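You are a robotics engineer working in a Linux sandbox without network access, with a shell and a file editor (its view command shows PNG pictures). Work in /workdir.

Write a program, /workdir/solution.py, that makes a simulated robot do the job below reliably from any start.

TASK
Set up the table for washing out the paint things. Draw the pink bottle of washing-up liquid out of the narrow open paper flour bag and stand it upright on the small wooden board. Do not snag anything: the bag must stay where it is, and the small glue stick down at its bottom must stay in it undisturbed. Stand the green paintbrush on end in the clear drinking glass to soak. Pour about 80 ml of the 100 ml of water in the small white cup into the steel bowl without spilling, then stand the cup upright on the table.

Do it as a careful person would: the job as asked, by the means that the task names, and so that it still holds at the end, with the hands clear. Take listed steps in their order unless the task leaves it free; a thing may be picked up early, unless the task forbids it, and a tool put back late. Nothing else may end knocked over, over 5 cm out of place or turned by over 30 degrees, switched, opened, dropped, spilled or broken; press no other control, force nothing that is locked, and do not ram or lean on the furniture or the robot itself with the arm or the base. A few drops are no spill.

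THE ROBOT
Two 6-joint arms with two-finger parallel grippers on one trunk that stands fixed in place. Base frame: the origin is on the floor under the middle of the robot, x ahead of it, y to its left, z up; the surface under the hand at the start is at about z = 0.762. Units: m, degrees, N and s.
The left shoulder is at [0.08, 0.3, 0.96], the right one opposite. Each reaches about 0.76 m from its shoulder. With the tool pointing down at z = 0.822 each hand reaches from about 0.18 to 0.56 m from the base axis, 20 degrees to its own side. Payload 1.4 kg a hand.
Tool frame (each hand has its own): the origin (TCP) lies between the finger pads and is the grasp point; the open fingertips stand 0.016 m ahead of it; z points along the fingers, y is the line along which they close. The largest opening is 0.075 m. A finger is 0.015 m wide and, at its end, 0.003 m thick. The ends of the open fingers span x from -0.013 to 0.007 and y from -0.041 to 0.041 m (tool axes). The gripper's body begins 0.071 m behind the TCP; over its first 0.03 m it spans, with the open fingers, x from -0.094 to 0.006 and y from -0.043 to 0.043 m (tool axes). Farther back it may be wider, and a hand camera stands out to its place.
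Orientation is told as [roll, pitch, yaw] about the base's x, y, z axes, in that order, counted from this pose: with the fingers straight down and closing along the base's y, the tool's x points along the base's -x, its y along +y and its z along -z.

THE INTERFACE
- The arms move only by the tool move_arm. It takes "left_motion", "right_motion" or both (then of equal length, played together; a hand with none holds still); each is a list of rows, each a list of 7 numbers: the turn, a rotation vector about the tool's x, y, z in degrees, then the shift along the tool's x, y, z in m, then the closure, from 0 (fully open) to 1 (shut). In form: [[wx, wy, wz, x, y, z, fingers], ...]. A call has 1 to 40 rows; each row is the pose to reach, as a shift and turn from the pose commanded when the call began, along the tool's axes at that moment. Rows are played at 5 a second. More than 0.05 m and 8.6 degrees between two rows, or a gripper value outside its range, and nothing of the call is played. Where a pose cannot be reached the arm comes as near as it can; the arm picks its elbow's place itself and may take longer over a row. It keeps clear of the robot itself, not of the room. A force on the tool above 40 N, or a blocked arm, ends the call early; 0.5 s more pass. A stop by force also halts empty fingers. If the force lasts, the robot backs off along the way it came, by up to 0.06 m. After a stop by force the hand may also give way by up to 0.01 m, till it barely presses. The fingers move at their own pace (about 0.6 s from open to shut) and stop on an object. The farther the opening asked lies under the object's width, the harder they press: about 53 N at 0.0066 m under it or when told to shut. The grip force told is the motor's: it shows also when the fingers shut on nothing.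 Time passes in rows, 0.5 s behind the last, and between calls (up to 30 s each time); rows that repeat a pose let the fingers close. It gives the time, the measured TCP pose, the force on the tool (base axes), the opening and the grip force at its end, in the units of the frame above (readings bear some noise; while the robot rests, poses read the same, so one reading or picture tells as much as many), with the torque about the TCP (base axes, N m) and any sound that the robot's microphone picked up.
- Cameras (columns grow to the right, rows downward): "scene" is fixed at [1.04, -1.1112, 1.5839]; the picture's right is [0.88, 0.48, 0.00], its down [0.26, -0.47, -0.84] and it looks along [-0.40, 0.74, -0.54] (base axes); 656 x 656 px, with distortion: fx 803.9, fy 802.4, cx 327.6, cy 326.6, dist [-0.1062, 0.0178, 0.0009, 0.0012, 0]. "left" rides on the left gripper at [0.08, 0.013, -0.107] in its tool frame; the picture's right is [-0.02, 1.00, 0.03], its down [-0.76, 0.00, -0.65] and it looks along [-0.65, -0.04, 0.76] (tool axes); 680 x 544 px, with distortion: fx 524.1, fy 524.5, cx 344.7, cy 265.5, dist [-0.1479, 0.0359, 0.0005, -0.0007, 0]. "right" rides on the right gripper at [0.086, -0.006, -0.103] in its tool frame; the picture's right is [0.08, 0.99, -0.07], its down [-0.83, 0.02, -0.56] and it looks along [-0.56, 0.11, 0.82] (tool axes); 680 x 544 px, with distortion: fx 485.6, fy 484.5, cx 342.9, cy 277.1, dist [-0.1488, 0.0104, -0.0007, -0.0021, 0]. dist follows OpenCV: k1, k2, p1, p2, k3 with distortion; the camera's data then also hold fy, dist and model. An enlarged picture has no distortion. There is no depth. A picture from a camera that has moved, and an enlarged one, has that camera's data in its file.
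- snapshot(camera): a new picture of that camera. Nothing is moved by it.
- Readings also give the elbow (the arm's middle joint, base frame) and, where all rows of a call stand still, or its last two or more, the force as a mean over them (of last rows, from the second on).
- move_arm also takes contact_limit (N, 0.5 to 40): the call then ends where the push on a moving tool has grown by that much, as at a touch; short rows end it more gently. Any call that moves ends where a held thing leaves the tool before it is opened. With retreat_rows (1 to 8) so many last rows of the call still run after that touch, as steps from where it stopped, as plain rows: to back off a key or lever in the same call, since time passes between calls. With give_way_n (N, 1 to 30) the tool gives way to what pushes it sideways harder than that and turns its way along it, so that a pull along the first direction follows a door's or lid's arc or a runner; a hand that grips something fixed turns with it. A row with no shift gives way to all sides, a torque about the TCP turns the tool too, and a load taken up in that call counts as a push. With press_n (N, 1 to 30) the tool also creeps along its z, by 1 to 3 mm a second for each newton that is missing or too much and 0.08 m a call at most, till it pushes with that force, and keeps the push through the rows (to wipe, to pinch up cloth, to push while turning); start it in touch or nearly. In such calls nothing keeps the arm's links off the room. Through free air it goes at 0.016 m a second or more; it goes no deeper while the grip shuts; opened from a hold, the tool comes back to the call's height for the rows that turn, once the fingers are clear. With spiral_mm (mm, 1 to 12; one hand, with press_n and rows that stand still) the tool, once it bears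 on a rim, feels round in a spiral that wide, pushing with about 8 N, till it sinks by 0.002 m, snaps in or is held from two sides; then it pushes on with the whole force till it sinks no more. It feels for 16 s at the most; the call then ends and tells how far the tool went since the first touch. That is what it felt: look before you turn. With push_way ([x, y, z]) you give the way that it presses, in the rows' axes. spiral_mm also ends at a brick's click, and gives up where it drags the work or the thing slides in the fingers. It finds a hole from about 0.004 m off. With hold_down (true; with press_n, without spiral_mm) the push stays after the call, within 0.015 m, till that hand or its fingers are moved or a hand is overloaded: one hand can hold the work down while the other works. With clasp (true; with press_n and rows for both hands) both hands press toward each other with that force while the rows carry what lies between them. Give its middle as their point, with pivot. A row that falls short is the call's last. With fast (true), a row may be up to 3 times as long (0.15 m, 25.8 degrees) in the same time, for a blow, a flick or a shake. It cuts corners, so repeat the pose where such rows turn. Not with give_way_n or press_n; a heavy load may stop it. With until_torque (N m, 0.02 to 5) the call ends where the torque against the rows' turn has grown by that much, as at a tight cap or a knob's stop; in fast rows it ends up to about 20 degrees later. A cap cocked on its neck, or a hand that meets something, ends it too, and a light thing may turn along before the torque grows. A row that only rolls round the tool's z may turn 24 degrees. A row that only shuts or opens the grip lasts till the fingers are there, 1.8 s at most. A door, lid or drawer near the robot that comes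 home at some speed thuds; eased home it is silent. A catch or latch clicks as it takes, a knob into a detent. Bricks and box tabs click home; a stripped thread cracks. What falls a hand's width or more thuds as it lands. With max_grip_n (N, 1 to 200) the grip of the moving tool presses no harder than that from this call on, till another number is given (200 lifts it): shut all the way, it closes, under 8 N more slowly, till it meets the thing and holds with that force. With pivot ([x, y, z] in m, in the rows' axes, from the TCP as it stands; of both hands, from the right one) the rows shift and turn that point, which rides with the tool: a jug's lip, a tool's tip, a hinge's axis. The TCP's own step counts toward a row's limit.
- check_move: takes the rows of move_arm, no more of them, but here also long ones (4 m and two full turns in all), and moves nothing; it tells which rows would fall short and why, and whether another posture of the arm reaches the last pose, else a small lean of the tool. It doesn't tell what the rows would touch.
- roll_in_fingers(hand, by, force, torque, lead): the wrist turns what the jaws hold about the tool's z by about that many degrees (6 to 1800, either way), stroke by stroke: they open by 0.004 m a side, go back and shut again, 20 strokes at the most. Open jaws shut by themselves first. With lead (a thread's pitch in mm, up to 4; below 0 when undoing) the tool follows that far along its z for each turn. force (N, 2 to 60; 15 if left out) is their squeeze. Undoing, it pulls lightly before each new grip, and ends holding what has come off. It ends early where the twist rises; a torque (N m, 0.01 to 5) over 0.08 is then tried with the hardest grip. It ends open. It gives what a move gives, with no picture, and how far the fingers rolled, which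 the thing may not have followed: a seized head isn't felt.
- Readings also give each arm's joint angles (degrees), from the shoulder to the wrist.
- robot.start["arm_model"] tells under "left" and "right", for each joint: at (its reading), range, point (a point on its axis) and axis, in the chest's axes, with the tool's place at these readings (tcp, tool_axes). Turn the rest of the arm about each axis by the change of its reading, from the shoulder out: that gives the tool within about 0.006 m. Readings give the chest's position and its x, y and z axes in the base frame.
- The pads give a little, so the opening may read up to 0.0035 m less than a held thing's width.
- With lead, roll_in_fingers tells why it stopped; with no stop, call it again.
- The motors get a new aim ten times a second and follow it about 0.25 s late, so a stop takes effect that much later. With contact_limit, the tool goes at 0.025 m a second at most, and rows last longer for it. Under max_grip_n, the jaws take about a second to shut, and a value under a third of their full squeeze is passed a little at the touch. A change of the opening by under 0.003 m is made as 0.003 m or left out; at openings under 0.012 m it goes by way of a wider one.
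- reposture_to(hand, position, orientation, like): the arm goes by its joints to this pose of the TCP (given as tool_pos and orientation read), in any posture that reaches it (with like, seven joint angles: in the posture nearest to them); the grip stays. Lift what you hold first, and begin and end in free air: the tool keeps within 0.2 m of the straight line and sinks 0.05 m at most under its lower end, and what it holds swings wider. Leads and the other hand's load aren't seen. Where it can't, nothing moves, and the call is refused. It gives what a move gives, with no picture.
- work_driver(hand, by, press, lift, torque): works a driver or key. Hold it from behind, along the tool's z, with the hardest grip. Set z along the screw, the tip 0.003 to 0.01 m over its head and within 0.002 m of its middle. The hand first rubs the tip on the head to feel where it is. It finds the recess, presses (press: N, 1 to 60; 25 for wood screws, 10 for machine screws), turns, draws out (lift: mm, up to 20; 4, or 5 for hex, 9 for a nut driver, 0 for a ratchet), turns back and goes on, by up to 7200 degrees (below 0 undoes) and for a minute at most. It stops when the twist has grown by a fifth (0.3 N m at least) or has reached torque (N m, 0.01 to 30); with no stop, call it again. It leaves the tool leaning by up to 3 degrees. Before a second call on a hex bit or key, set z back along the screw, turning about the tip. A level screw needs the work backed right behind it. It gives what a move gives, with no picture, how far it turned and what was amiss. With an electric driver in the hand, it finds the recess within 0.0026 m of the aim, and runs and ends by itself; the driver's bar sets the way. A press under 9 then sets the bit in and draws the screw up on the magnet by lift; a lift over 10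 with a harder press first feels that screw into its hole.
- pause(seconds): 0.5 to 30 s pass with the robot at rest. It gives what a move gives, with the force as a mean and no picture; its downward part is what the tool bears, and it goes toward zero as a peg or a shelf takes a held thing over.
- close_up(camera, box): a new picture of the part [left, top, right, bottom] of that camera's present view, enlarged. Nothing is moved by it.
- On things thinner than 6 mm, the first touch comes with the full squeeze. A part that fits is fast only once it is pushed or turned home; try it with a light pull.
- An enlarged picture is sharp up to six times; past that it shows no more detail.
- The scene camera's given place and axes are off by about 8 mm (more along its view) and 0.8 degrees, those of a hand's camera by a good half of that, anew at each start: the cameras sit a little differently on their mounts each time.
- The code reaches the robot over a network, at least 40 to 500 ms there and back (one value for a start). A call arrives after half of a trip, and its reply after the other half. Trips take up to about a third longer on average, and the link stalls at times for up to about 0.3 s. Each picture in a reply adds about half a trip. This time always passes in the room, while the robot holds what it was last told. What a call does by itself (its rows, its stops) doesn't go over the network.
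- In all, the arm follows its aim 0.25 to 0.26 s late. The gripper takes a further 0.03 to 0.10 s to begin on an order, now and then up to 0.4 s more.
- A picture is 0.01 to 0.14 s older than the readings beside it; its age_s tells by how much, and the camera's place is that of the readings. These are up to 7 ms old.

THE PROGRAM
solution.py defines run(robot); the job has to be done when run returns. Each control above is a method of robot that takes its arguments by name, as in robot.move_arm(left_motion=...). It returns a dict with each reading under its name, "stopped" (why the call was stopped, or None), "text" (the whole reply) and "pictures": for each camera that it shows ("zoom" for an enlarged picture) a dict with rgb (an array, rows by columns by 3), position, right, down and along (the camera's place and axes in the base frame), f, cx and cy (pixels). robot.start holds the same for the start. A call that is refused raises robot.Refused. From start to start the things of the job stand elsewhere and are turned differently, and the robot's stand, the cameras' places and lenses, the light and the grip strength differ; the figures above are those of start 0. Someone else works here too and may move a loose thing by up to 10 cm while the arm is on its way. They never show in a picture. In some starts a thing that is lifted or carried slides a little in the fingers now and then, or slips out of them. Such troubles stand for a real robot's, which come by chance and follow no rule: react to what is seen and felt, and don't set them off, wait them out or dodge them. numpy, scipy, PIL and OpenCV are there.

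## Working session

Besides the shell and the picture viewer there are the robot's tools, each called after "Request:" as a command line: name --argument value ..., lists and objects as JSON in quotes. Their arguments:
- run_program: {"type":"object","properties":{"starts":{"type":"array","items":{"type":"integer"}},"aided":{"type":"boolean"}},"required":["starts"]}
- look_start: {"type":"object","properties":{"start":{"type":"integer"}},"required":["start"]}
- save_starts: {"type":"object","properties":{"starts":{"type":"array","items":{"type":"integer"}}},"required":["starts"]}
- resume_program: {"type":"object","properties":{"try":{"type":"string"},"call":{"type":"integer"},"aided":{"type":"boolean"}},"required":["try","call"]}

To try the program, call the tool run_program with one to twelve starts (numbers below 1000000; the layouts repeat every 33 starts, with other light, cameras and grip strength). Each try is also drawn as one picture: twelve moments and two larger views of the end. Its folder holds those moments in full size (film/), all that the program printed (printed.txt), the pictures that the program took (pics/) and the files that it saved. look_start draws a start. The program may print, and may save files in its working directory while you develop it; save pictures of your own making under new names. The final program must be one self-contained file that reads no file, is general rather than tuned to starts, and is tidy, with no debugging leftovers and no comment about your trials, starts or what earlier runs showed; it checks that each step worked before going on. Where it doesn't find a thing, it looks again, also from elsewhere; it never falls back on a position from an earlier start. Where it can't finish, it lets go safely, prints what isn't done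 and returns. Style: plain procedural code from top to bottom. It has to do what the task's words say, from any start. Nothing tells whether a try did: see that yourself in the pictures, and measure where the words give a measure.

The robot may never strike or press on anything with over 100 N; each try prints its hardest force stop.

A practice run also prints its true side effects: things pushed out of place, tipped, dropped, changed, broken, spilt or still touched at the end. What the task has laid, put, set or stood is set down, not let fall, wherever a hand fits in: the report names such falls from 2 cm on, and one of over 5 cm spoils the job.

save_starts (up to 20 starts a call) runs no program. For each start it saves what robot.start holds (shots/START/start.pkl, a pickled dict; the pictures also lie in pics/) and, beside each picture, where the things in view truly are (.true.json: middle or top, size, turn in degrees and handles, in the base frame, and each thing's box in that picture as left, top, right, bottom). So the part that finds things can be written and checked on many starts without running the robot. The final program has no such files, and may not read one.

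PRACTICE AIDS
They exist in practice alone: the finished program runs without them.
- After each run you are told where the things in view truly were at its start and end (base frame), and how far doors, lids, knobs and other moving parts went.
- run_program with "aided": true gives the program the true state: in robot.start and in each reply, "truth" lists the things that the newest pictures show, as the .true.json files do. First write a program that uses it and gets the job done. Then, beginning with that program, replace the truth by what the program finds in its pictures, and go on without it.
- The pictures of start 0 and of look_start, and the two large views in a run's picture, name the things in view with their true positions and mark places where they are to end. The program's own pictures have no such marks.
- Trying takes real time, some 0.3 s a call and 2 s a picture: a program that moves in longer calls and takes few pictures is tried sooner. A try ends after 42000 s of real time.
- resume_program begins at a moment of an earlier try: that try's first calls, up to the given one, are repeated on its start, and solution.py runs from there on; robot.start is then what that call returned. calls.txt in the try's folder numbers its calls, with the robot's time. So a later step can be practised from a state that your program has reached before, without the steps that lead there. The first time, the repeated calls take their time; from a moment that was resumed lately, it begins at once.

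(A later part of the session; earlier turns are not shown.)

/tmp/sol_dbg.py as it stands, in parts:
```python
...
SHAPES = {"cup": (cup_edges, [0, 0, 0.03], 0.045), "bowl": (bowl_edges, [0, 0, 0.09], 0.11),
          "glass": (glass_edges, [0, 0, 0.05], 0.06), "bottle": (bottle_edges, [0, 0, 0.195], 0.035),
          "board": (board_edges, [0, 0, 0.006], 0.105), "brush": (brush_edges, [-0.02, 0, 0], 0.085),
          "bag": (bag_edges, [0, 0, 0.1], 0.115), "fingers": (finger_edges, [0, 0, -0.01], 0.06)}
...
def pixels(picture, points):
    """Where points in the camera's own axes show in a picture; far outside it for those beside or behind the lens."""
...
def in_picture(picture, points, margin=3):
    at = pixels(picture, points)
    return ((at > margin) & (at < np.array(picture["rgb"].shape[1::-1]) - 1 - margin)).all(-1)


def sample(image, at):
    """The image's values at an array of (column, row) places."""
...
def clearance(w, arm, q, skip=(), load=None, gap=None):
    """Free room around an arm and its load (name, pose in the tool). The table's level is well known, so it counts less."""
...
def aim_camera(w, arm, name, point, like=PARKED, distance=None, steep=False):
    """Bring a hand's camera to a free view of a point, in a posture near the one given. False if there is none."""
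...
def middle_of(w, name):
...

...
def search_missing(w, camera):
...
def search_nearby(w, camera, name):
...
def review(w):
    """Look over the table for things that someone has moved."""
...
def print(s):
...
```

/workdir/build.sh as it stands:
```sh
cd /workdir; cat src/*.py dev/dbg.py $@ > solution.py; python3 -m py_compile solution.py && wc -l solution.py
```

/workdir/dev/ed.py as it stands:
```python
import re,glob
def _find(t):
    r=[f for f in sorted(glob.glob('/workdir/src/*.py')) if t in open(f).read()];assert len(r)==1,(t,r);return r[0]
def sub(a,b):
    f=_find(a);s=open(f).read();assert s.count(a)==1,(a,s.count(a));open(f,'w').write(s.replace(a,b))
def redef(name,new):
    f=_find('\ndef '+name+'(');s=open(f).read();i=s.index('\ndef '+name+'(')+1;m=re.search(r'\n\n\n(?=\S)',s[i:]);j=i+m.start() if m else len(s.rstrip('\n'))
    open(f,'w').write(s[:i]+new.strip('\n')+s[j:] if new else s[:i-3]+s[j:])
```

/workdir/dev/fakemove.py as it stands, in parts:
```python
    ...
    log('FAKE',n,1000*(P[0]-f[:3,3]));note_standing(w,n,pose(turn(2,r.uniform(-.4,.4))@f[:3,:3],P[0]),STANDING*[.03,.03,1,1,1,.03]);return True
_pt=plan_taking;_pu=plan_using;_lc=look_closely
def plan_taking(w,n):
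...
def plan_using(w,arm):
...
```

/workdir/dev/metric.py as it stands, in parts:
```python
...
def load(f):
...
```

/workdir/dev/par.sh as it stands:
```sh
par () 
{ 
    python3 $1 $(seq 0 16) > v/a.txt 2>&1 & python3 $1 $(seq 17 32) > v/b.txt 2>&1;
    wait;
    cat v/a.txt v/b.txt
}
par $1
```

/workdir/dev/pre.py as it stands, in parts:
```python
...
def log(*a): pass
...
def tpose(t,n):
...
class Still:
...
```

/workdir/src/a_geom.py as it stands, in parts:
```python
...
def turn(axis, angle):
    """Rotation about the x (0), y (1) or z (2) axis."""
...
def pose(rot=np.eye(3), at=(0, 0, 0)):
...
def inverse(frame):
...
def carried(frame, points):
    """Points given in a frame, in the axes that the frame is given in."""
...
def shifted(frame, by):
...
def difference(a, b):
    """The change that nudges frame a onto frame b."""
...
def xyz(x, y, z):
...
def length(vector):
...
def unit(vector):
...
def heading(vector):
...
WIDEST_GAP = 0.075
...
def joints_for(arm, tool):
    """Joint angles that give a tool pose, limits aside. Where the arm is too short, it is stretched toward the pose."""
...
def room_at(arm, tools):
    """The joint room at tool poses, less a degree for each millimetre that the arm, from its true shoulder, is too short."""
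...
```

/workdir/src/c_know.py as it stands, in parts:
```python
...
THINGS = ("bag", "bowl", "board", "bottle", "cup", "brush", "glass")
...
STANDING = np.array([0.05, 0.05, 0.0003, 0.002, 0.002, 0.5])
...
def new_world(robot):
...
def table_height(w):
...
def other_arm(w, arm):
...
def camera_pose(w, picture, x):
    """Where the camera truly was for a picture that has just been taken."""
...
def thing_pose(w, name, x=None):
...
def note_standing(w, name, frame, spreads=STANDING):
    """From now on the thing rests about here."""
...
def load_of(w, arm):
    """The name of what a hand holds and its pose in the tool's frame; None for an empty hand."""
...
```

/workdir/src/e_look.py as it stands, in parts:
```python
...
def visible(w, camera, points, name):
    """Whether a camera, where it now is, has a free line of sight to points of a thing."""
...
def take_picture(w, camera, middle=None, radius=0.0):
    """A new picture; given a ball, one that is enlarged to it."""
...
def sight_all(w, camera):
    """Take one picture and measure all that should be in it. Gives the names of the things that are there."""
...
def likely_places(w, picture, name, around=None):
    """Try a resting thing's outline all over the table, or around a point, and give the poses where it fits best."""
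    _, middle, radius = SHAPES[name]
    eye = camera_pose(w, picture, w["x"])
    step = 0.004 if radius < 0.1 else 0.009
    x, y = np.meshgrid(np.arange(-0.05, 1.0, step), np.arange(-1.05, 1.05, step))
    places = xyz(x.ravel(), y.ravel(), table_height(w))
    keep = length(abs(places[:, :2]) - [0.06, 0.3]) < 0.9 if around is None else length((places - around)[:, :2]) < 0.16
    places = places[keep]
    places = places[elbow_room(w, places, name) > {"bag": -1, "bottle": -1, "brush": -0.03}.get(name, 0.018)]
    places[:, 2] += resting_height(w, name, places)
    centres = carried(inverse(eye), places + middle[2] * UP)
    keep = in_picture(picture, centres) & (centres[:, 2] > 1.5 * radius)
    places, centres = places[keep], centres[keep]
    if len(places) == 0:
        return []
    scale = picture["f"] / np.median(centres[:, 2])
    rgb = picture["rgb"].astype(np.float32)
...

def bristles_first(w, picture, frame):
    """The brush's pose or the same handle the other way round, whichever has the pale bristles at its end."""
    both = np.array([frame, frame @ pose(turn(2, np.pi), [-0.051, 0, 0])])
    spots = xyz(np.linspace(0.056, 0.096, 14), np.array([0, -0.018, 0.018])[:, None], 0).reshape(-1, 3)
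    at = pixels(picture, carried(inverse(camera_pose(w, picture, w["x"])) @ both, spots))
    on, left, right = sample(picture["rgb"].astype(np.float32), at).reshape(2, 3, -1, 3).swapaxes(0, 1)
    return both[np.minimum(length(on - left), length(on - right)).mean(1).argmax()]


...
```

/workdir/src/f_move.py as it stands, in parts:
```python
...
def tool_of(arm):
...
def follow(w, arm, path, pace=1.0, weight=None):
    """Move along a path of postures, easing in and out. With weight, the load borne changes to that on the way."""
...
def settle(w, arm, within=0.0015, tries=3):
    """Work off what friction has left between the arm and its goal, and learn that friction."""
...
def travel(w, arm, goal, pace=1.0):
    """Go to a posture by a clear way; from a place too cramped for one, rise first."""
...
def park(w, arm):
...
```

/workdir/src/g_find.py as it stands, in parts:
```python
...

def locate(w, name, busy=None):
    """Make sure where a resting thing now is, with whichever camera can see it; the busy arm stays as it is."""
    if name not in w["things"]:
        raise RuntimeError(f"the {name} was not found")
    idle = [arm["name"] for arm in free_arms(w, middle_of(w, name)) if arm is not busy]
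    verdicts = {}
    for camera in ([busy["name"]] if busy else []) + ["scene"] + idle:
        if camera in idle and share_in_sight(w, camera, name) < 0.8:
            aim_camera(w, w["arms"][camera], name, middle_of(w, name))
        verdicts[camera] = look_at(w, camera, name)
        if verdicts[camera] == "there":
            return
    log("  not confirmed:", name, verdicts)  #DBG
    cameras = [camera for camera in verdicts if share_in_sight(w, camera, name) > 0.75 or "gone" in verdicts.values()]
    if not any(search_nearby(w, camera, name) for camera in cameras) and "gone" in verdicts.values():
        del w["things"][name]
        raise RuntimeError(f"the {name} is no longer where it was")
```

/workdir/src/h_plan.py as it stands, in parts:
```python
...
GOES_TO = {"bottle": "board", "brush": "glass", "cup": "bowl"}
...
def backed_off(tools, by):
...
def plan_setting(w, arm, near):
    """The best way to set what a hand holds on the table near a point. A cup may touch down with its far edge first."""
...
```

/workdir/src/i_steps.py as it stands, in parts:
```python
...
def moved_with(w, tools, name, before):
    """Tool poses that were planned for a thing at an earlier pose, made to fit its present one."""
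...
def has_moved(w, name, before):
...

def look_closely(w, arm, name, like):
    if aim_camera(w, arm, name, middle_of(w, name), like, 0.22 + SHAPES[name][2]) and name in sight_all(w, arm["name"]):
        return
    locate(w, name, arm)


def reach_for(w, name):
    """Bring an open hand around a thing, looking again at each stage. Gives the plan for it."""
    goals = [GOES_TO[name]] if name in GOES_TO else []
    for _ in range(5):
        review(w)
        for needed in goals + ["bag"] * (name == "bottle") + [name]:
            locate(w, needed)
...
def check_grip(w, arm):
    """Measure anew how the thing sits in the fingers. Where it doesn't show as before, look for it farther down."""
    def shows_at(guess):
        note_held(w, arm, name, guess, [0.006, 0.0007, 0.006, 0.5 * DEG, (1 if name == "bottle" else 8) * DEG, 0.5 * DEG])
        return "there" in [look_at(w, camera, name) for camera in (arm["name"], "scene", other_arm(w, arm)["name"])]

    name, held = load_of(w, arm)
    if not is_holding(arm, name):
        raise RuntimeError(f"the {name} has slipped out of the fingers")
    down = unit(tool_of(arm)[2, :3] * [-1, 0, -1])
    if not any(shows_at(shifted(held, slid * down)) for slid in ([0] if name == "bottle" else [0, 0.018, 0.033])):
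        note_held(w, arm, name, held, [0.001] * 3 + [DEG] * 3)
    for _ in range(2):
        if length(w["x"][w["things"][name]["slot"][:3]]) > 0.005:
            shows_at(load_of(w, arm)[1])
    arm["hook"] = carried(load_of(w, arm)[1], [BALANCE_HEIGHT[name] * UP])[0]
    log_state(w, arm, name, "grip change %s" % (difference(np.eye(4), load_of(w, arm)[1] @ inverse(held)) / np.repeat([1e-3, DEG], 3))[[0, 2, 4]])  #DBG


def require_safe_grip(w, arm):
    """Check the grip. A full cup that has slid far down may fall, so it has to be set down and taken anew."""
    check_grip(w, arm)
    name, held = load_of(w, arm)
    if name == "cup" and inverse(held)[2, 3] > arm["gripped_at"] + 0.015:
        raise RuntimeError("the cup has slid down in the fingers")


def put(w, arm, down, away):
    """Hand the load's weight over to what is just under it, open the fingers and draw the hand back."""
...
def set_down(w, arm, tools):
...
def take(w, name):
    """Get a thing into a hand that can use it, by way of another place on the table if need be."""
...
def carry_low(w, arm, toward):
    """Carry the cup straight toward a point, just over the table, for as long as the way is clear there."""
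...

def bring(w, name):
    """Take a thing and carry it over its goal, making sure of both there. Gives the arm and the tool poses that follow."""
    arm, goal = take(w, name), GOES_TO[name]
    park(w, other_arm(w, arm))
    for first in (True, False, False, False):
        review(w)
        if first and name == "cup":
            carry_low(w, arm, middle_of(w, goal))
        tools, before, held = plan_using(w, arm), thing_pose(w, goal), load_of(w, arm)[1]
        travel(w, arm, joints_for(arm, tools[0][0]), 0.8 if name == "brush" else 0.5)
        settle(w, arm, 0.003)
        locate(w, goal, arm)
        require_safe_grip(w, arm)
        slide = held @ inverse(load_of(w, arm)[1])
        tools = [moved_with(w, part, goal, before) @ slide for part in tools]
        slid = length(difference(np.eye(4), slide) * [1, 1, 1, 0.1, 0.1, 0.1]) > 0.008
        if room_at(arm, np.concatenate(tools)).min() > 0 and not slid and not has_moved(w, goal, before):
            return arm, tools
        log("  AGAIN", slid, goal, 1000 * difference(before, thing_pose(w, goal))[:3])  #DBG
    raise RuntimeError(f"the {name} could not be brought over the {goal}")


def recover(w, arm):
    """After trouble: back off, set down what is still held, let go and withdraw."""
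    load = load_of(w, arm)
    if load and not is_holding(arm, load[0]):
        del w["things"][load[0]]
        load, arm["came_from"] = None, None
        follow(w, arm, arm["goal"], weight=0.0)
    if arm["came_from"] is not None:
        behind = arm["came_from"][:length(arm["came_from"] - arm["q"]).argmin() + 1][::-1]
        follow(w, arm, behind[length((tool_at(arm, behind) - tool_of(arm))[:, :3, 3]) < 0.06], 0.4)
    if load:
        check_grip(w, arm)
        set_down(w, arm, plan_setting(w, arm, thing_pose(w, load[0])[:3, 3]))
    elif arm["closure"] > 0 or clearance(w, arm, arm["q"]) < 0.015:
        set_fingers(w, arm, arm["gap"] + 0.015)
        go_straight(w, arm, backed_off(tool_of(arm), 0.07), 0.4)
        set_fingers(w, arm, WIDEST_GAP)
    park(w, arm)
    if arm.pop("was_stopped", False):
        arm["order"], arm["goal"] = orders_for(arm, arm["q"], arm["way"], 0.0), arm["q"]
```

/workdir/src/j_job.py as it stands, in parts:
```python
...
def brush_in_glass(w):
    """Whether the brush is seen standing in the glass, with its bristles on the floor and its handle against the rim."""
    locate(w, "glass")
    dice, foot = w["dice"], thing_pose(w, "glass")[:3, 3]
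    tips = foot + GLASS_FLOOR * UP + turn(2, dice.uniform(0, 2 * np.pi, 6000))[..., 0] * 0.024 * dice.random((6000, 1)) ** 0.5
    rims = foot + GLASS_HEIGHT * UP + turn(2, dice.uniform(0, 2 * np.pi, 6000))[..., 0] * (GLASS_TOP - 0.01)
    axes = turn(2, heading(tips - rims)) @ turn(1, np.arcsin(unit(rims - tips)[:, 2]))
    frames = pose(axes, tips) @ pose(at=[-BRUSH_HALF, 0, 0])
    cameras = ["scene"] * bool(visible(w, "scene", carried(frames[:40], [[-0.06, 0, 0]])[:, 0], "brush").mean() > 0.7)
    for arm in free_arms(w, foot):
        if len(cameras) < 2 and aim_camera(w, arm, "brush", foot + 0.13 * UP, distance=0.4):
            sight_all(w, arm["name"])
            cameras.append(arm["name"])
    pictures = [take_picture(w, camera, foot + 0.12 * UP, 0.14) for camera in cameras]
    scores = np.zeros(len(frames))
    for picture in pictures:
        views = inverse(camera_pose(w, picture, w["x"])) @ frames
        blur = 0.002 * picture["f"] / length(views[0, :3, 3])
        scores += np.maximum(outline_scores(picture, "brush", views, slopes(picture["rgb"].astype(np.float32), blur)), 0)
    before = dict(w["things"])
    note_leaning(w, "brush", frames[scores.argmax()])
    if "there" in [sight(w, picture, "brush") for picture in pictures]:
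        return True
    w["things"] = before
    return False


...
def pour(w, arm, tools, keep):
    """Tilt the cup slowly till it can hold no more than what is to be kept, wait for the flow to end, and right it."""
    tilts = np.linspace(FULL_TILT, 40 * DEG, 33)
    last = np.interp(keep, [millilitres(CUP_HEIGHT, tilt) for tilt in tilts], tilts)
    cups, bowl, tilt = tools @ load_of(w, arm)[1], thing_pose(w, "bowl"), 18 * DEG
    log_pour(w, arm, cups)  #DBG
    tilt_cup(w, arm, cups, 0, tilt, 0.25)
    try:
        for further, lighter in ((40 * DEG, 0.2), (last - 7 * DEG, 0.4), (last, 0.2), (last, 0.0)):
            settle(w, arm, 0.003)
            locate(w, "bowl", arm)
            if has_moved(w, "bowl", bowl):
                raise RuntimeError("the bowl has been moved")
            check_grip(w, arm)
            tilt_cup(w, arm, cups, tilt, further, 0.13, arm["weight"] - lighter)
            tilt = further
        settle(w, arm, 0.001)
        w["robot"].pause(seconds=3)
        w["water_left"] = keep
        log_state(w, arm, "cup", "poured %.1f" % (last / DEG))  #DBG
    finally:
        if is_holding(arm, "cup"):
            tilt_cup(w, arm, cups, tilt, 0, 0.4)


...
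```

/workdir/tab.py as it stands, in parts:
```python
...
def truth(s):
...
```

```bash
cd /workdir && python3 - <<'E'
exec(open('dev/ed.py').read())
redef('bristles_first','''
def bristles_first(w, picture, frame, bias=0.0):
    """The brush's pose or the same handle the other way round, whichever has the pale bristles at its end."""
    both = np.array([frame, frame @ pose(turn(2, np.pi), [-0.051, 0, 0])])
    spots = carried(both, xyz(np.linspace(0.056, 0.096, 14), np.array([0, -0.018, 0.018])[:, None], 0).reshape(-1, 3))
    seen = carried(inverse(camera_pose(w, picture, w["x"])), spots)
    shown = (in_picture(picture, seen) & visible(w, picture["camera"], spots, "brush")).reshape(2, 3, -1).all(1)
    on, left, right = sample(picture["rgb"].astype(np.float32), pixels(picture, seen)).reshape(2, 3, -1, 3).swapaxes(0, 1)
    standing_out = np.where(shown, np.minimum(length(on - left), length(on - right)), 20.0).mean(1)
    return both[(standing_out + [bias, 0]).argmax()]
''')
redef('look_closely','''
def look_closely(w, arm, name, like):
    """Measure a thing with the camera of the hand that is to work there; of the brush, also see which way round it lies."""
    aimed = aim_camera(w, arm, name, middle_of(w, name), like, 0.22 + SHAPES[name][2])
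    if not (aimed and name in sight_all(w, arm["name"])):
        locate(w, name, arm)
    if name == "brush":
        frame = bristles_first(w, take_picture(w, arm["name"]), thing_pose(w, name), 25.0)
        if has_moved(w, name, frame):
            log("  FLIPPED")  #DBG
            note_standing(w, name, frame, STANDING * [0.15, 0.15, 1, 1, 1, 0.3])
''')
sub('''def locate(w, name, busy=None):
    """Make sure where a resting thing now is, with whichever camera can see it; the busy arm stays as it is."""''',
'''def locate(w, name, busy=None, way_back=None):
    """Make sure where a resting thing now is, with whichever camera can see it.

    The busy arm stays as it is, unless the thing has gone: then it may clear the view by going back to a posture.
    """''')
sub('''    if not any(search_nearby(w, camera, name) for camera in cameras) and "gone" in verdicts.values():
        del w["things"][name]
        raise RuntimeError(f"the {name} is no longer where it was")''','''    if not any(search_nearby(w, camera, name) for camera in cameras) and "gone" in verdicts.values():
        if way_back is None:
            del w["things"][name]
            raise RuntimeError(f"the {name} is no longer where it was")
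        travel(w, busy, way_back, 0.5)
        locate(w, name, busy)''')
redef('bring','''
def bring(w, name):
    """Take a thing and carry it over its goal, making sure of both there. Gives the arm and the tool poses that follow."""
    arm, goal = take(w, name), GOES_TO[name]
    way_back = arm["goal"]
    park(w, other_arm(w, arm))
    for first in (True, False, False, False):
        review(w)
        if first and name == "cup":
            carry_low(w, arm, middle_of(w, goal))
        tools, before, held = plan_using(w, arm), thing_pose(w, goal), load_of(w, arm)[1]
        travel(w, arm, joints_for(arm, tools[0][0]), 0.8 if name == "brush" else 0.5)
        settle(w, arm, 0.003)
        locate(w, goal, arm, way_back)
        require_safe_grip(w, arm)
        arrived = length((tool_of(arm) - tools[0][0])[:3, 3]) < 0.04 and not has_moved(w, goal, before)
        slide = held @ inverse(load_of(w, arm)[1])
        tools = [moved_with(w, part, goal, before) @ slide for part in tools]
        slid = length(difference(np.eye(4), slide) * [1, 1, 1, 0.1, 0.1, 0.1]) > 0.008
        if arrived and not slid and room_at(arm, np.concatenate(tools)).min() > 0:
            return arm, tools
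        log("  AGAIN", arrived, slid, goal, 1000 * difference(before, thing_pose(w, goal))[:3])  #DBG
    raise RuntimeError(f"the {name} could not be brought over the {goal}")
''')
sub('{"bag": -1, "bottle": -1, "brush": -0.03}','{"bag": -1, "bottle": -1, "board": -0.04, "brush": -0.03}')
E
cat > /tmp/g.py <<'E'
exec(open('/workdir/dev/pre.py').read())
for s in map(int,sys.argv[1:]):
    w=new_world(Still(s));T=truth(s);search_missing(w,'scene')
    E={n:(thing_pose(w,n)-tpose(T[n],n))[:2,3] for n in w['things'] if n in T};b=np.median(list(E.values()),0)
    bad=[(n,int(1000*length(e-b))) for n,e in E.items() if length(e-b)>.02];miss=[n for n in THINGS if n not in w['things']]
    if bad or miss: print(s,bad,miss)
E
timeout 570 bash dev/par.sh /tmp/g.py
```

```text
0 [('bag', 20)] []
6 [('board', 203)] []
10 [('bag', 21)] []
11 [] ['brush']
12 [('brush', 48)] ['board']
13 [('bowl', 701)] []
15 [] ['brush']
21 [('glass', 1245)] []
22 [('bowl', 790), ('glass', 442)] []
24 [] ['board', 'brush']
25 [('brush', 556)] ['glass']
27 [('glass', 425)] []
28 [('board', 246), ('brush', 36)] []
30 [] ['bottle']
31 [('board', 45), ('glass', 1115)] []
```

```bash
cd /workdir && sed "1a exec(open('/tmp/src_bak21/e_look.py').read())" /tmp/g.py > /tmp/g0.py && timeout 570 bash dev/par.sh /tmp/g0.py
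```

```text
0 [('bag', 20)] []
6 [('board', 203)] []
10 [('bag', 21)] []
11 [] ['brush']
12 [('brush', 48)] ['board']
13 [('bowl', 701)] []
15 [] ['brush']
21 [('glass', 1245)] []
22 [('bowl', 790), ('glass', 442)] []
24 [] ['board', 'brush']
25 [('brush', 556)] ['glass']
27 [('glass', 425)] []
28 [('board', 246), ('brush', 36)] []
30 [('brush', 53)] ['bottle']
31 [('board', 45), ('glass', 1115)] []
```

```bash
cd /workdir && bash build.sh dev/fakemove.py
```

```text
2129 solution.py
```

Request:
run_program --starts '[208,200,209,212]' --aided true

```text
start 208: the program ran to its end; ended at 389 s after 325 calls; force stops 0; side effects: none; picture: runs/031_start208/film.png
truly, at the start (base frame, m): washing-up liquid middle [0.616, 0.069, 0.87], turned -96.0 degrees; breakfast board middle [0.461, 0.277, 0.76], turned 117.0 degrees; paintbrush middle [0.448, 0.05, 0.761], turned -63.0 degrees; glass top [0.673, -0.102, 0.763], turned -89.0 degrees; paint cup middle [0.435, -0.303, 0.784], turned -141.0 degrees; steel bowl middle [0.653, -0.326, 0.8], turned -26.0 degrees; bag of flour middle [0.615, 0.054, 0.848], turned -96.0 degrees; glass middle [0.673, -0.102, 0.802], turned -89.0 degrees
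truly, at the end (base frame, m): washing-up liquid middle [0.464, 0.282, 0.879], turned -80.0 degrees; breakfast board middle [0.461, 0.277, 0.76], turned 117.0 degrees; paintbrush middle [0.701, -0.092, 0.853], turned -164.0 degrees; glass top [0.673, -0.102, 0.763], turned -89.0 degrees; paint cup middle [0.436, -0.303, 0.784], turned -171.0 degrees; steel bowl middle [0.651, -0.325, 0.8], turned -23.0 degrees; wall table top [1.402, -0.085, 0.754], turned -92.0 degrees

start 200: the program ran to its end; ended at 429 s after 305 calls; force stops 0; side effects: none; picture: runs/031_start200/film.png
truly, at the start (base frame, m): washing-up liquid middle [0.526, 0.145, 0.874], turned -90.0 degrees; breakfast board middle [0.578, 0.301, 0.765], turned 111.0 degrees; paintbrush middle [0.449, 0.008, 0.765], turned 141.0 degrees; glass top [0.671, 0.029, 0.768], turned 31.0 degrees; paint cup middle [0.403, -0.367, 0.789], turned -49.0 degrees; steel bowl middle [0.645, -0.173, 0.805], turned -105.0 degrees; bag of flour middle [0.526, 0.13, 0.853], turned -90.0 degrees; glass middle [0.671, 0.029, 0.807], turned 31.0 degrees
truly, at the end (base frame, m): washing-up liquid middle [0.578, 0.3, 0.883], turned -70.0 degrees; breakfast board middle [0.578, 0.301, 0.765], turned 111.0 degrees; paintbrush middle [0.697, 0.044, 0.858], turned -157.0 degrees; glass top [0.671, 0.029, 0.768], turned 31.0 degrees; paint cup middle [0.404, -0.366, 0.789], turned -23.0 degrees; steel bowl middle [0.654, -0.173, 0.805], turned -97.0 degrees; wall table top [1.612, 0.073, 0.759], turned -86.0 degrees; bag of flour middle [0.526, 0.13, 0.853], turned -90.0 degrees

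start 209: the program ran to its end; ended at 728 s after 427 calls; force stops 0; side effects: spilled 6 ml or g; something was spilt; picture: runs/031_start209/film.png
truly, at the start (base frame, m): washing-up liquid middle [0.608, 0.222, 0.875], turned -93.0 degrees; breakfast board middle [0.486, 0.351, 0.765], turned -10.0 degrees; paintbrush middle [0.436, 0.14, 0.766], turned -96.0 degrees; glass top [0.601, 0.059, 0.768], turned 21.0 degrees; paint cup middle [0.336, -0.277, 0.789], turned -96.0 degrees; steel bowl middle [0.697, -0.2, 0.805], turned -148.0 degrees; bag of flour middle [0.607, 0.207, 0.853], turned -93.0 degrees; glass middle [0.601, 0.059, 0.807], turned 21.0 degrees
truly, at the end (base frame, m): washing-up liquid middle [0.49, 0.354, 0.884], turned -82.0 degrees; breakfast board middle [0.486, 0.351, 0.765], turned -10.0 degrees; paintbrush middle [0.629, 0.051, 0.859], turned 157.0 degrees; glass top [0.601, 0.059, 0.768], turned 21.0 degrees; paint cup middle [0.374, -0.26, 0.789], turned 44.0 degrees; steel bowl middle [0.697, -0.2, 0.805], turned -148.0 degrees; wall table top [1.588, 0.005, 0.759], turned -89.0 degrees; bag of flour middle [0.607, 0.207, 0.853], turned -93.0 degrees
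Trouble: the left arm was stopped (stopped in row 4 (left hand): the held thing left the tool; the commanded pose is now the measured one).
Trouble: the cup has slid down in the fingers.
Trouble: the right arm was stopped (stopped in row 9 (right hand): the held thing left the tool; the commanded pose is now the measured one).

start 212: the program ran to its end; ended at 401 s after 304 calls; force stops 0; side effects: none; picture: runs/031_start212/film.png
truly, at the start (base frame, m): washing-up liquid middle [0.513, 0.059, 0.868], turned -93.0 degrees; breakfast board middle [0.461, 0.287, 0.759], turned 77.0 degrees; paintbrush middle [0.393, -0.042, 0.759], turned 67.0 degrees; glass top [0.524, -0.093, 0.762], turned -169.0 degrees; paint cup middle [0.335, -0.27, 0.783], turned -133.0 degrees; steel bowl middle [0.593, -0.335, 0.799], turned 134.0 degrees; glass middle [0.524, -0.093, 0.801], turned -169.0 degrees; bag of flour middle [0.512, 0.044, 0.847], turned -93.0 degrees
truly, at the end (base frame, m): washing-up liquid middle [0.462, 0.286, 0.877], turned -66.0 degrees; breakfast board middle [0.461, 0.287, 0.759], turned 77.0 degrees; paintbrush middle [0.55, -0.106, 0.852], turned 160.0 degrees; glass top [0.524, -0.093, 0.762], turned -169.0 degrees; paint cup middle [0.337, -0.269, 0.783], turned 124.0 degrees; steel bowl middle [0.591, -0.333, 0.799], turned 138.0 degrees; wall table top [1.557, -0.069, 0.753], turned -89.0 degrees; bag of flour middle [0.512, 0.044, 0.847], turned -93.0 degrees; glass middle [0.524, -0.093, 0.801], turned -169.0 degrees
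```

```bash
cd /workdir && python3 dev/sum.py 31; ./lg 31_209 30 730 | grep -v "things\|level pic" | sed 's/off \[[^]]*\]//' | cut -c1-150
```

```text
200 ml 99(0.18) 19(0.13) | ref 0 poor 17 | AGAIN3 MOVED2 not confirmed6 | err 390:poured:4 401:grip:4 | slides
208 ml 99(0.20) 18(0.17) | ref 0 poor 24 | AGAIN3 MOVED2 not confirmed6 | err 108:grip:8 115:down:8 | slides
209 ml 99(0.19) 94(0.18) 19(0.14) | ref 5 poor 19 | AGAIN3 MOVED2 TROUBLE3 not confirmed5 | err 480:lifted:25 650:grip:20 | slides 480:14,19,-1 637:16,15,-0 650:-16,-16,-1 692:-2,-0,-6
212 ml 99(0.16) 18(0.08) | ref 3 poor 25 | AGAIN3 MOVED2 not confirmed6 | err 108:down:6 68:draw:5 | slides
 34 == bottle_onto_board
 44 plan bottle left 2.17 direct [ 7.5 23.3 118.8 -41. 89.2 -0. ]
 82 at grip  gap 45.9 #27 err [-0.2 -1.5 0. ] tilt 0 0 bag [0.607, 0.207, 0.853] 0
 91 extra weight 0.35
 97 !! ['stopped in row 4 (left hand): the held thing left the tool; the commanded pose is now the measured one']
 97 TROUBLE bottle_onto_board the left arm was stopped (stopped in row 4 (left hand): the held thing left the tool; the commanded pose is now the meas
125 == bottle_onto_board
134 plan bottle left 2.14 direct [ 7.8 22.2 115.5 -32.2 89.6 0. ]
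172 at grip  gap 45.6 #48 err [-0.1 -2.1 -0.3] tilt 0 0 bag [0.607, 0.207, 0.853] 0
181 extra weight 0.24
184 draw  gap 29.7 #49 err [-0.6 -0.9 0.6] tilt 0 0 bag [0.607, 0.207, 0.853] 0
187 draw  gap 29.7 #50 err [-0.2 -0.7 -0.2] tilt 0 1 bag [0.607, 0.207, 0.853] 0
190 draw  gap 29.7 #51 err [-0. -0.8 -0.2] tilt 0 0 bag [0.607, 0.207, 0.853] 0
193 draw  gap 29.7 #52 err [ 0.1 -1.1 -1.4] tilt 0 0 bag [0.607, 0.207, 0.853] 0
196 draw  gap 29.7 #53 err [ 0.6 -1.5 -0.9] tilt 0 0 bag [0.607, 0.207, 0.853] 0
196 grip change [0. 0. 0.]  gap 29.7 #55 err [ 0.6 -1.5 -0.9] tilt 0 0 bag [0.607, 0.207, 0.853] 0
196 FAKE board [ 1. 88.3 0. ]
210 not confirmed: board {'left': 'hidden', 'scene': 'hidden', 'right': 'gone'}
210 grip change [0. 0. 0.]  gap 29.7 #63 err [-0.3 -2.1 -1.3] tilt 0 0 bag [0.607, 0.207, 0.853] 0
210 AGAIN False False board [ -1.1 -88.2 -0. ]
224 grip change [0. 0. 0.]  gap 29.7 #68 err [-0.5 -2.7 -1.3] tilt 0 0 bag [0.607, 0.207, 0.853] 0
234 down  gap 29.7 #69 err [-0.4 -1.6 -0.5] tilt 1 1 bag [0.607, 0.207, 0.853] 0
254 == brush_into_glass
254 FAKE brush [-90. -14.2 0. ]
254 plan brush left 1.68 direct [ 13.8 30.5 118.7 32.2 86.5 80.8]
269 not confirmed: brush {'left': 'unclear', 'scene': 'gone', 'right': 'gone'}
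269 MOVED brush 0.47 [90.2 14.3 0. ]
284 plan brush left 1.85 direct [ 8.3 38.5 104.8 35.3 85.4 91.7]
325 at grip  gap 39.4 #91 err [-1.1 -0.8 -0.4] tilt 0 0
334 lifted  gap 11.3 #92 err [-0.5 -0.1 1. ] tilt 16 2
334 grip change [ 0.2 1.8 -0.4]  gap 11.3 #95 err [-0.6 -0.4 -1. ] tilt 16 2
334 FAKE glass [67.6 4.7 0. ]
351 not confirmed: glass {'left': 'hidden', 'scene': 'gone', 'right': 'gone'}
351 grip change [ 1.6 -2.1 0.2]  gap 11.1 #105 err [-0.2 0.2 -0.2] tilt 90 90
351 AGAIN False False glass [-67.2 -4.8 0. ]
360 grip change [-1.6 0.9 0.3]  gap 11.1 #111 err [ 0.4 -2.3 1. ] tilt 90 90
376 leaning  gap 11.1 #112 err [ 0.4 -2.1 -0.1] tilt 77 76
399 == pour_water
403 water step 0.19 43.75 ml 99.15
410 FAKE cup [ 78.8 -41. 0. ]
410 plan cup right 3.71 direct [-12.1 21.3 148.9 -32. 63.7 -25.9]
423 not confirmed: cup {'right': 'gone', 'scene': 'gone', 'left': 'gone'}
423 MOVED cup 0.47 [-78. 43.5 0.5]
438 plan cup right 4.00 direct [-14.7 17.3 145.8 6.7 43.3 -75. ]
469 at grip  gap 75.1 #137 err [-1.8 1.8 1.2] tilt 0 0
476 extra weight 0.12
480 lifted  gap 61.8 #138 err [-2.6 -3.9 25.6] tilt 0 1
480 grip change [13.8 18.8 -0.7]  gap 61.8 #141 err [-1.1 0.7 2.7] tilt 0 1
480 TROUBLE pour_water the cup has slid down in the fingers
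480 grip change [-0. 0.1 0. ]  gap 61.8 #143 err [-1.2 0.8 2.6] tilt 0 1
487 !! ['stopped in row 9 (right hand): the held thing left the tool; the commanded pose is now the measured one']
487 TROUBLE recover the right arm was stopped (stopped in row 9 (right hand): the held thing left the tool; the commanded pose is now the measured one
517 == pour_water
522 water step 0.18 41.75 ml 93.67
532 plan cup right 3.98 direct [ -4.1 16.8 158. -37.2 60.1 -28. ]
578 at grip  gap 74.8 #161 err [-1.8 0.2 1.8] tilt 0 0
586 extra weight 0.26
588 lifted  gap 62.4 #162 err [-1.6 1.1 1.7] tilt 0 0
588 grip change [-0.6 0.1 -0.2]  gap 62.4 #164 err [-1.2 1.5 2.1] tilt 0 0
596 low 12 [155.7 28. 0.7]
596 grip change [ 0.1 -0.1 0.2]  gap 62.4 #168 err [-2.2 1.6 1.2] tilt 0 0
596 FAKE bowl [-49.7 38.5 0. ]
614 not confirmed: bowl {'right': 'hidden', 'scene': 'unclear', 'left': 'gone'}
614 grip change [ 0.1 -0.8 -0.8]  gap 61.8 #176 err [-1. -0.2 0.9] tilt 0 1
614 AGAIN False False bowl [ 50.9 -40. -0.2]
627 grip change [ 1.1 -0.2 -1.1]  gap 60.2 #182 err [-1.8 -0.2 1.2] tilt 2 1
632 pour psi -47 lip [-14.8 -3.2 118.2] 86.56 grip [-0.2 1. 23. ] pitch 41
637 grip change [15.9 15.2 -0.2]  gap 60.2 #186 err [ -2.5 13.2 -12.4] tilt 18 18
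650 grip change [-16.1 -15.6 -0.7]  gap 60.2 #192 err [-4.1 -7.2 19.5] tilt 40 40
665 grip change [ 0.3 0.1 -0.1]  gap 59.9 #196 err [-8.3 1.5 9.3] tilt 59 59
672 grip change [-0.2 0.2 -0.1]  gap 59.9 #200 err [-6.7 0.3 7.8] tilt 66 66
680 poured 66.6  gap 59.9 #201 err [-6.8 1.8 8.5] tilt 66 66
692 grip change [-2.3 -0.5 -6. ]  gap 59.4 #203 err [-9.3 1.4 7.9] tilt 7 7
710 down  gap 59.4 #205 err [-0.2 1.1 1.4] tilt 1 0
720 water step 0.14 12.75 ml 18.75
727 end; pictures 208 moves 216 cpu 95.98
```

```bash
cd /workdir && ./lg 31_209 627 665 all| sed 's/off \[[^]]*\]//'; ./lg 31_209 480 480 all| sed 's/off \[[^]]*\]//';./lg 28_201 260 275 all| sed 's/off \[[^]]*\]//'; ./lg 29_207 333 333 all| sed 's/off \[[^]]*\]//'; ./lg 29_218 229 229 all| sed 's/off \[[^]]*\]//'; ./lg 29_218 286 286 all| sed 's/off \[[^]]*\]//'
```

```text
627 . 179 scene bowl 0.85 misfit 1 
627 . 180 right cup poor 0.53
627 . 181 scene cup 0.75 misfit 1 
627 grip change [ 1.1 -0.2 -1.1]  gap 60.2 #182 err [-1.8 -0.2 1.2] tilt 2 1
632 pour psi -47 lip [-14.8 -3.2 118.2] 86.56 grip [-0.2 1. 23. ] pitch 41
637 . 183 scene bowl 0.84 misfit 7 
637 . 184 scene cup 0.86 misfit 11 
637 . 185 right cup 0.74 misfit 23 REFUSED
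637 grip change [15.9 15.2 -0.2]  gap 60.2 #186 err [ -2.5 13.2 -12.4] tilt 18 18
650 . 187 scene bowl 0.79 misfit 9 
650 . 188 right cup poor 0.21
650 . 189 left cup 0.68 misfit 11 
650 . 190 right cup 0.76 misfit 8 
650 . 191 right cup 0.77 misfit 0 
650 grip change [-16.1 -15.6 -0.7]  gap 60.2 #192 err [-4.1 -7.2 19.5] tilt 40 40
665 . 193 scene bowl 0.84 misfit 9 
665 . 194 right cup 0.78 misfit 0 
665 . 195 left cup 0.73 misfit 15 
665 grip change [ 0.3 0.1 -0.1]  gap 59.9 #196 err [-8.3 1.5 9.3] tilt 59 59
480 lifted  gap 61.8 #138 err [-2.6 -3.9 25.6] tilt 0 1
480 . 139 right cup 0.82 misfit 17 
480 . 140 right cup 0.83 misfit 0 
480 grip change [13.8 18.8 -0.7]  gap 61.8 #141 err [-1.1 0.7 2.7] tilt 0 1
480 TROUBLE pour_water the cup has slid down in the fingers
480 . 142 right cup 0.83 misfit 0 
480 grip change [-0. 0.1 0. ]  gap 61.8 #143 err [-1.2 0.8 2.6] tilt 0 1
261 pour psi -37 lip [ -3.2 -1.5 102.9] 71.64 grip [-1.1 1.1 16.4] pitch 44
265 . 93 scene bowl 0.86 misfit 6 
265 . 94 scene cup 0.87 misfit 14 
265 grip change [17.9 7.7 -1.6]  gap 63.1 #95 err [ 2.6 6.2 -11.2] tilt 16 16
272 . 96 scene bowl 0.84 misfit 10 
272 . 97 right cup 0.84 misfit 8 
272 . 98 right cup 0.84 misfit 0 
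272 grip change [-15.1 -6.6 -0.8]  gap 63.1 #99 err [-2. -2.2 1.5] tilt 40 39
333 lifted  gap 61.9 #95 err [ 7.9 5.2 24.8] tilt 1 1
333 . 96 right cup poor 0.33
333 . 97 scene cup 0.63 misfit 13 
333 . 98 right cup 0.77 misfit 4 
333 . 99 scene cup 0.69 misfit 2 
333 . 100 right cup 0.78 misfit 0 
333 . 101 scene cup 0.67 misfit 1 
333 grip change [23.7 5.7 1.6]  gap 61.9 #102 err [-0.3 1. 1.8] tilt 1 1
333 TROUBLE pour_water the cup has slid down in the fingers
333 . 103 right cup 0.78 misfit 0 
333 . 104 scene cup 0.68 misfit 1 
333 grip change [ 0. -0.1 -0. ]  gap 61.9 #105 err [-0.3 0.9 1.9] tilt 1 1
229 low 12 [154.8 38.8 1.8]
229 . 104 right cup poor 0.35
229 . 105 scene cup 0.73 misfit 13 
229 . 106 right cup 0.68 misfit 3 
229 . 107 scene cup 0.73 misfit 2 
229 . 108 right cup 0.66 misfit 0 
229 . 109 scene cup 0.74 misfit 1 
229 grip change [16.6 18.5 1.2]  gap 62.0 #110 err [-0.9 1. 1.3] tilt 1 1
229 TROUBLE pour_water the cup has slid down in the fingers
229 . 111 right cup 0.68 misfit 0 
229 . 112 scene cup 0.74 misfit 1 
229 grip change [ 0. -0.1 -0. ]  gap 62.0 #113 err [-0.9 1.1 1.3] tilt 1 1
286 lifted  gap 65.5 #127 err [ 1.6 -1.4 24.4] tilt 0 0
286 . 128 right cup poor 0.35
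286 . 129 scene cup 0.77 misfit 12 
286 . 130 right cup 0.74 misfit 1 
286 . 131 scene cup 0.78 misfit 1 
286 grip change [17.8 12.3 1. ]  gap 65.5 #132 err [-0.3 -1. 2.6] tilt 0 1
286 TROUBLE pour_water the cup has slid down in the fingers
286 . 133 right cup 0.73 misfit 0 
286 . 134 scene cup 0.77 misfit 1 
286 grip change [ 0.1 0. -0. ]  gap 65.5 #135 err [-0.3 -0.8 2.5] tilt 0 1
```

```bash
cd /workdir && python3 - <<'E'
exec(open('dev/ed.py').read())
sub('''    def shows_at(guess):''','''    def shows_at(guess, cameras):''')
sub('''for camera in (arm["name"], "scene", other_arm(w, arm)["name"])]''','''for camera in cameras]''')
sub('''    down = unit(tool_of(arm)[2, :3] * [-1, 0, -1])
    if not any(shows_at(shifted(held, slid * down)) for slid in ([0] if name == "bottle" else [0, 0.018, 0.033])):
''','''    every = [arm["name"], "scene", other_arm(w, arm)["name"]]
    lower = [shifted(held, slid * unit(tool_of(arm)[2, :3] * [-1, 0, -1])) for slid in (0.018, 0.033) if name != "bottle"]
    if not shows_at(held, every) and not any(shows_at(guess, every[:1]) for guess in lower):
''')
sub("            shows_at(load_of(w, arm)[1])","            shows_at(load_of(w, arm)[1], every)")
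sub("def require_safe_grip(w, arm):","def require_safe_grip(w, arm, longest_slide=0.015):")
sub('arm["gripped_at"] + 0.015','arm["gripped_at"] + longest_slide')
sub('''way_back)
        require_safe_grip(w, arm)''','''way_back)
        require_safe_grip(w, arm, 0.035)''')
sub('''        check_grip(w, arm)
        set_down(w, arm, plan_setting(w, arm, thing_pose(w, load[0])[:3, 3]))
''','''        set_down_nearby(w, arm)
''')
sub('''def recover(w, arm):''','''def set_down_nearby(w, arm):
    """Set the load down close to where it is. A cup that is just over the table isn't lifted again for that."""
    check_grip(w, arm)
    name, held = load_of(w, arm)
    frame = thing_pose(w, name)
    down = pose(turn(2, heading(frame[:3, 0])), xyz(frame[0, 3], frame[1, 3], table_height(w))) @ inverse(held)
    tools = np.array([down, backed_off(down, 0.07)])
    clear = room_at(arm, tools).min() > 0 and clearance(w, arm, joints_for(arm, tools), [name], gap=WIDEST_GAP).min() > 0.005
    if name == "cup" and frame[2, 3] < table_height(w) + 0.035 and clear:
        put(w, arm, *tools)
    else:
        set_down(w, arm, plan_setting(w, arm, frame[:3, 3]))


def recover(w, arm):''')
E
bash build.sh
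```

```text
2125 solution.py
```

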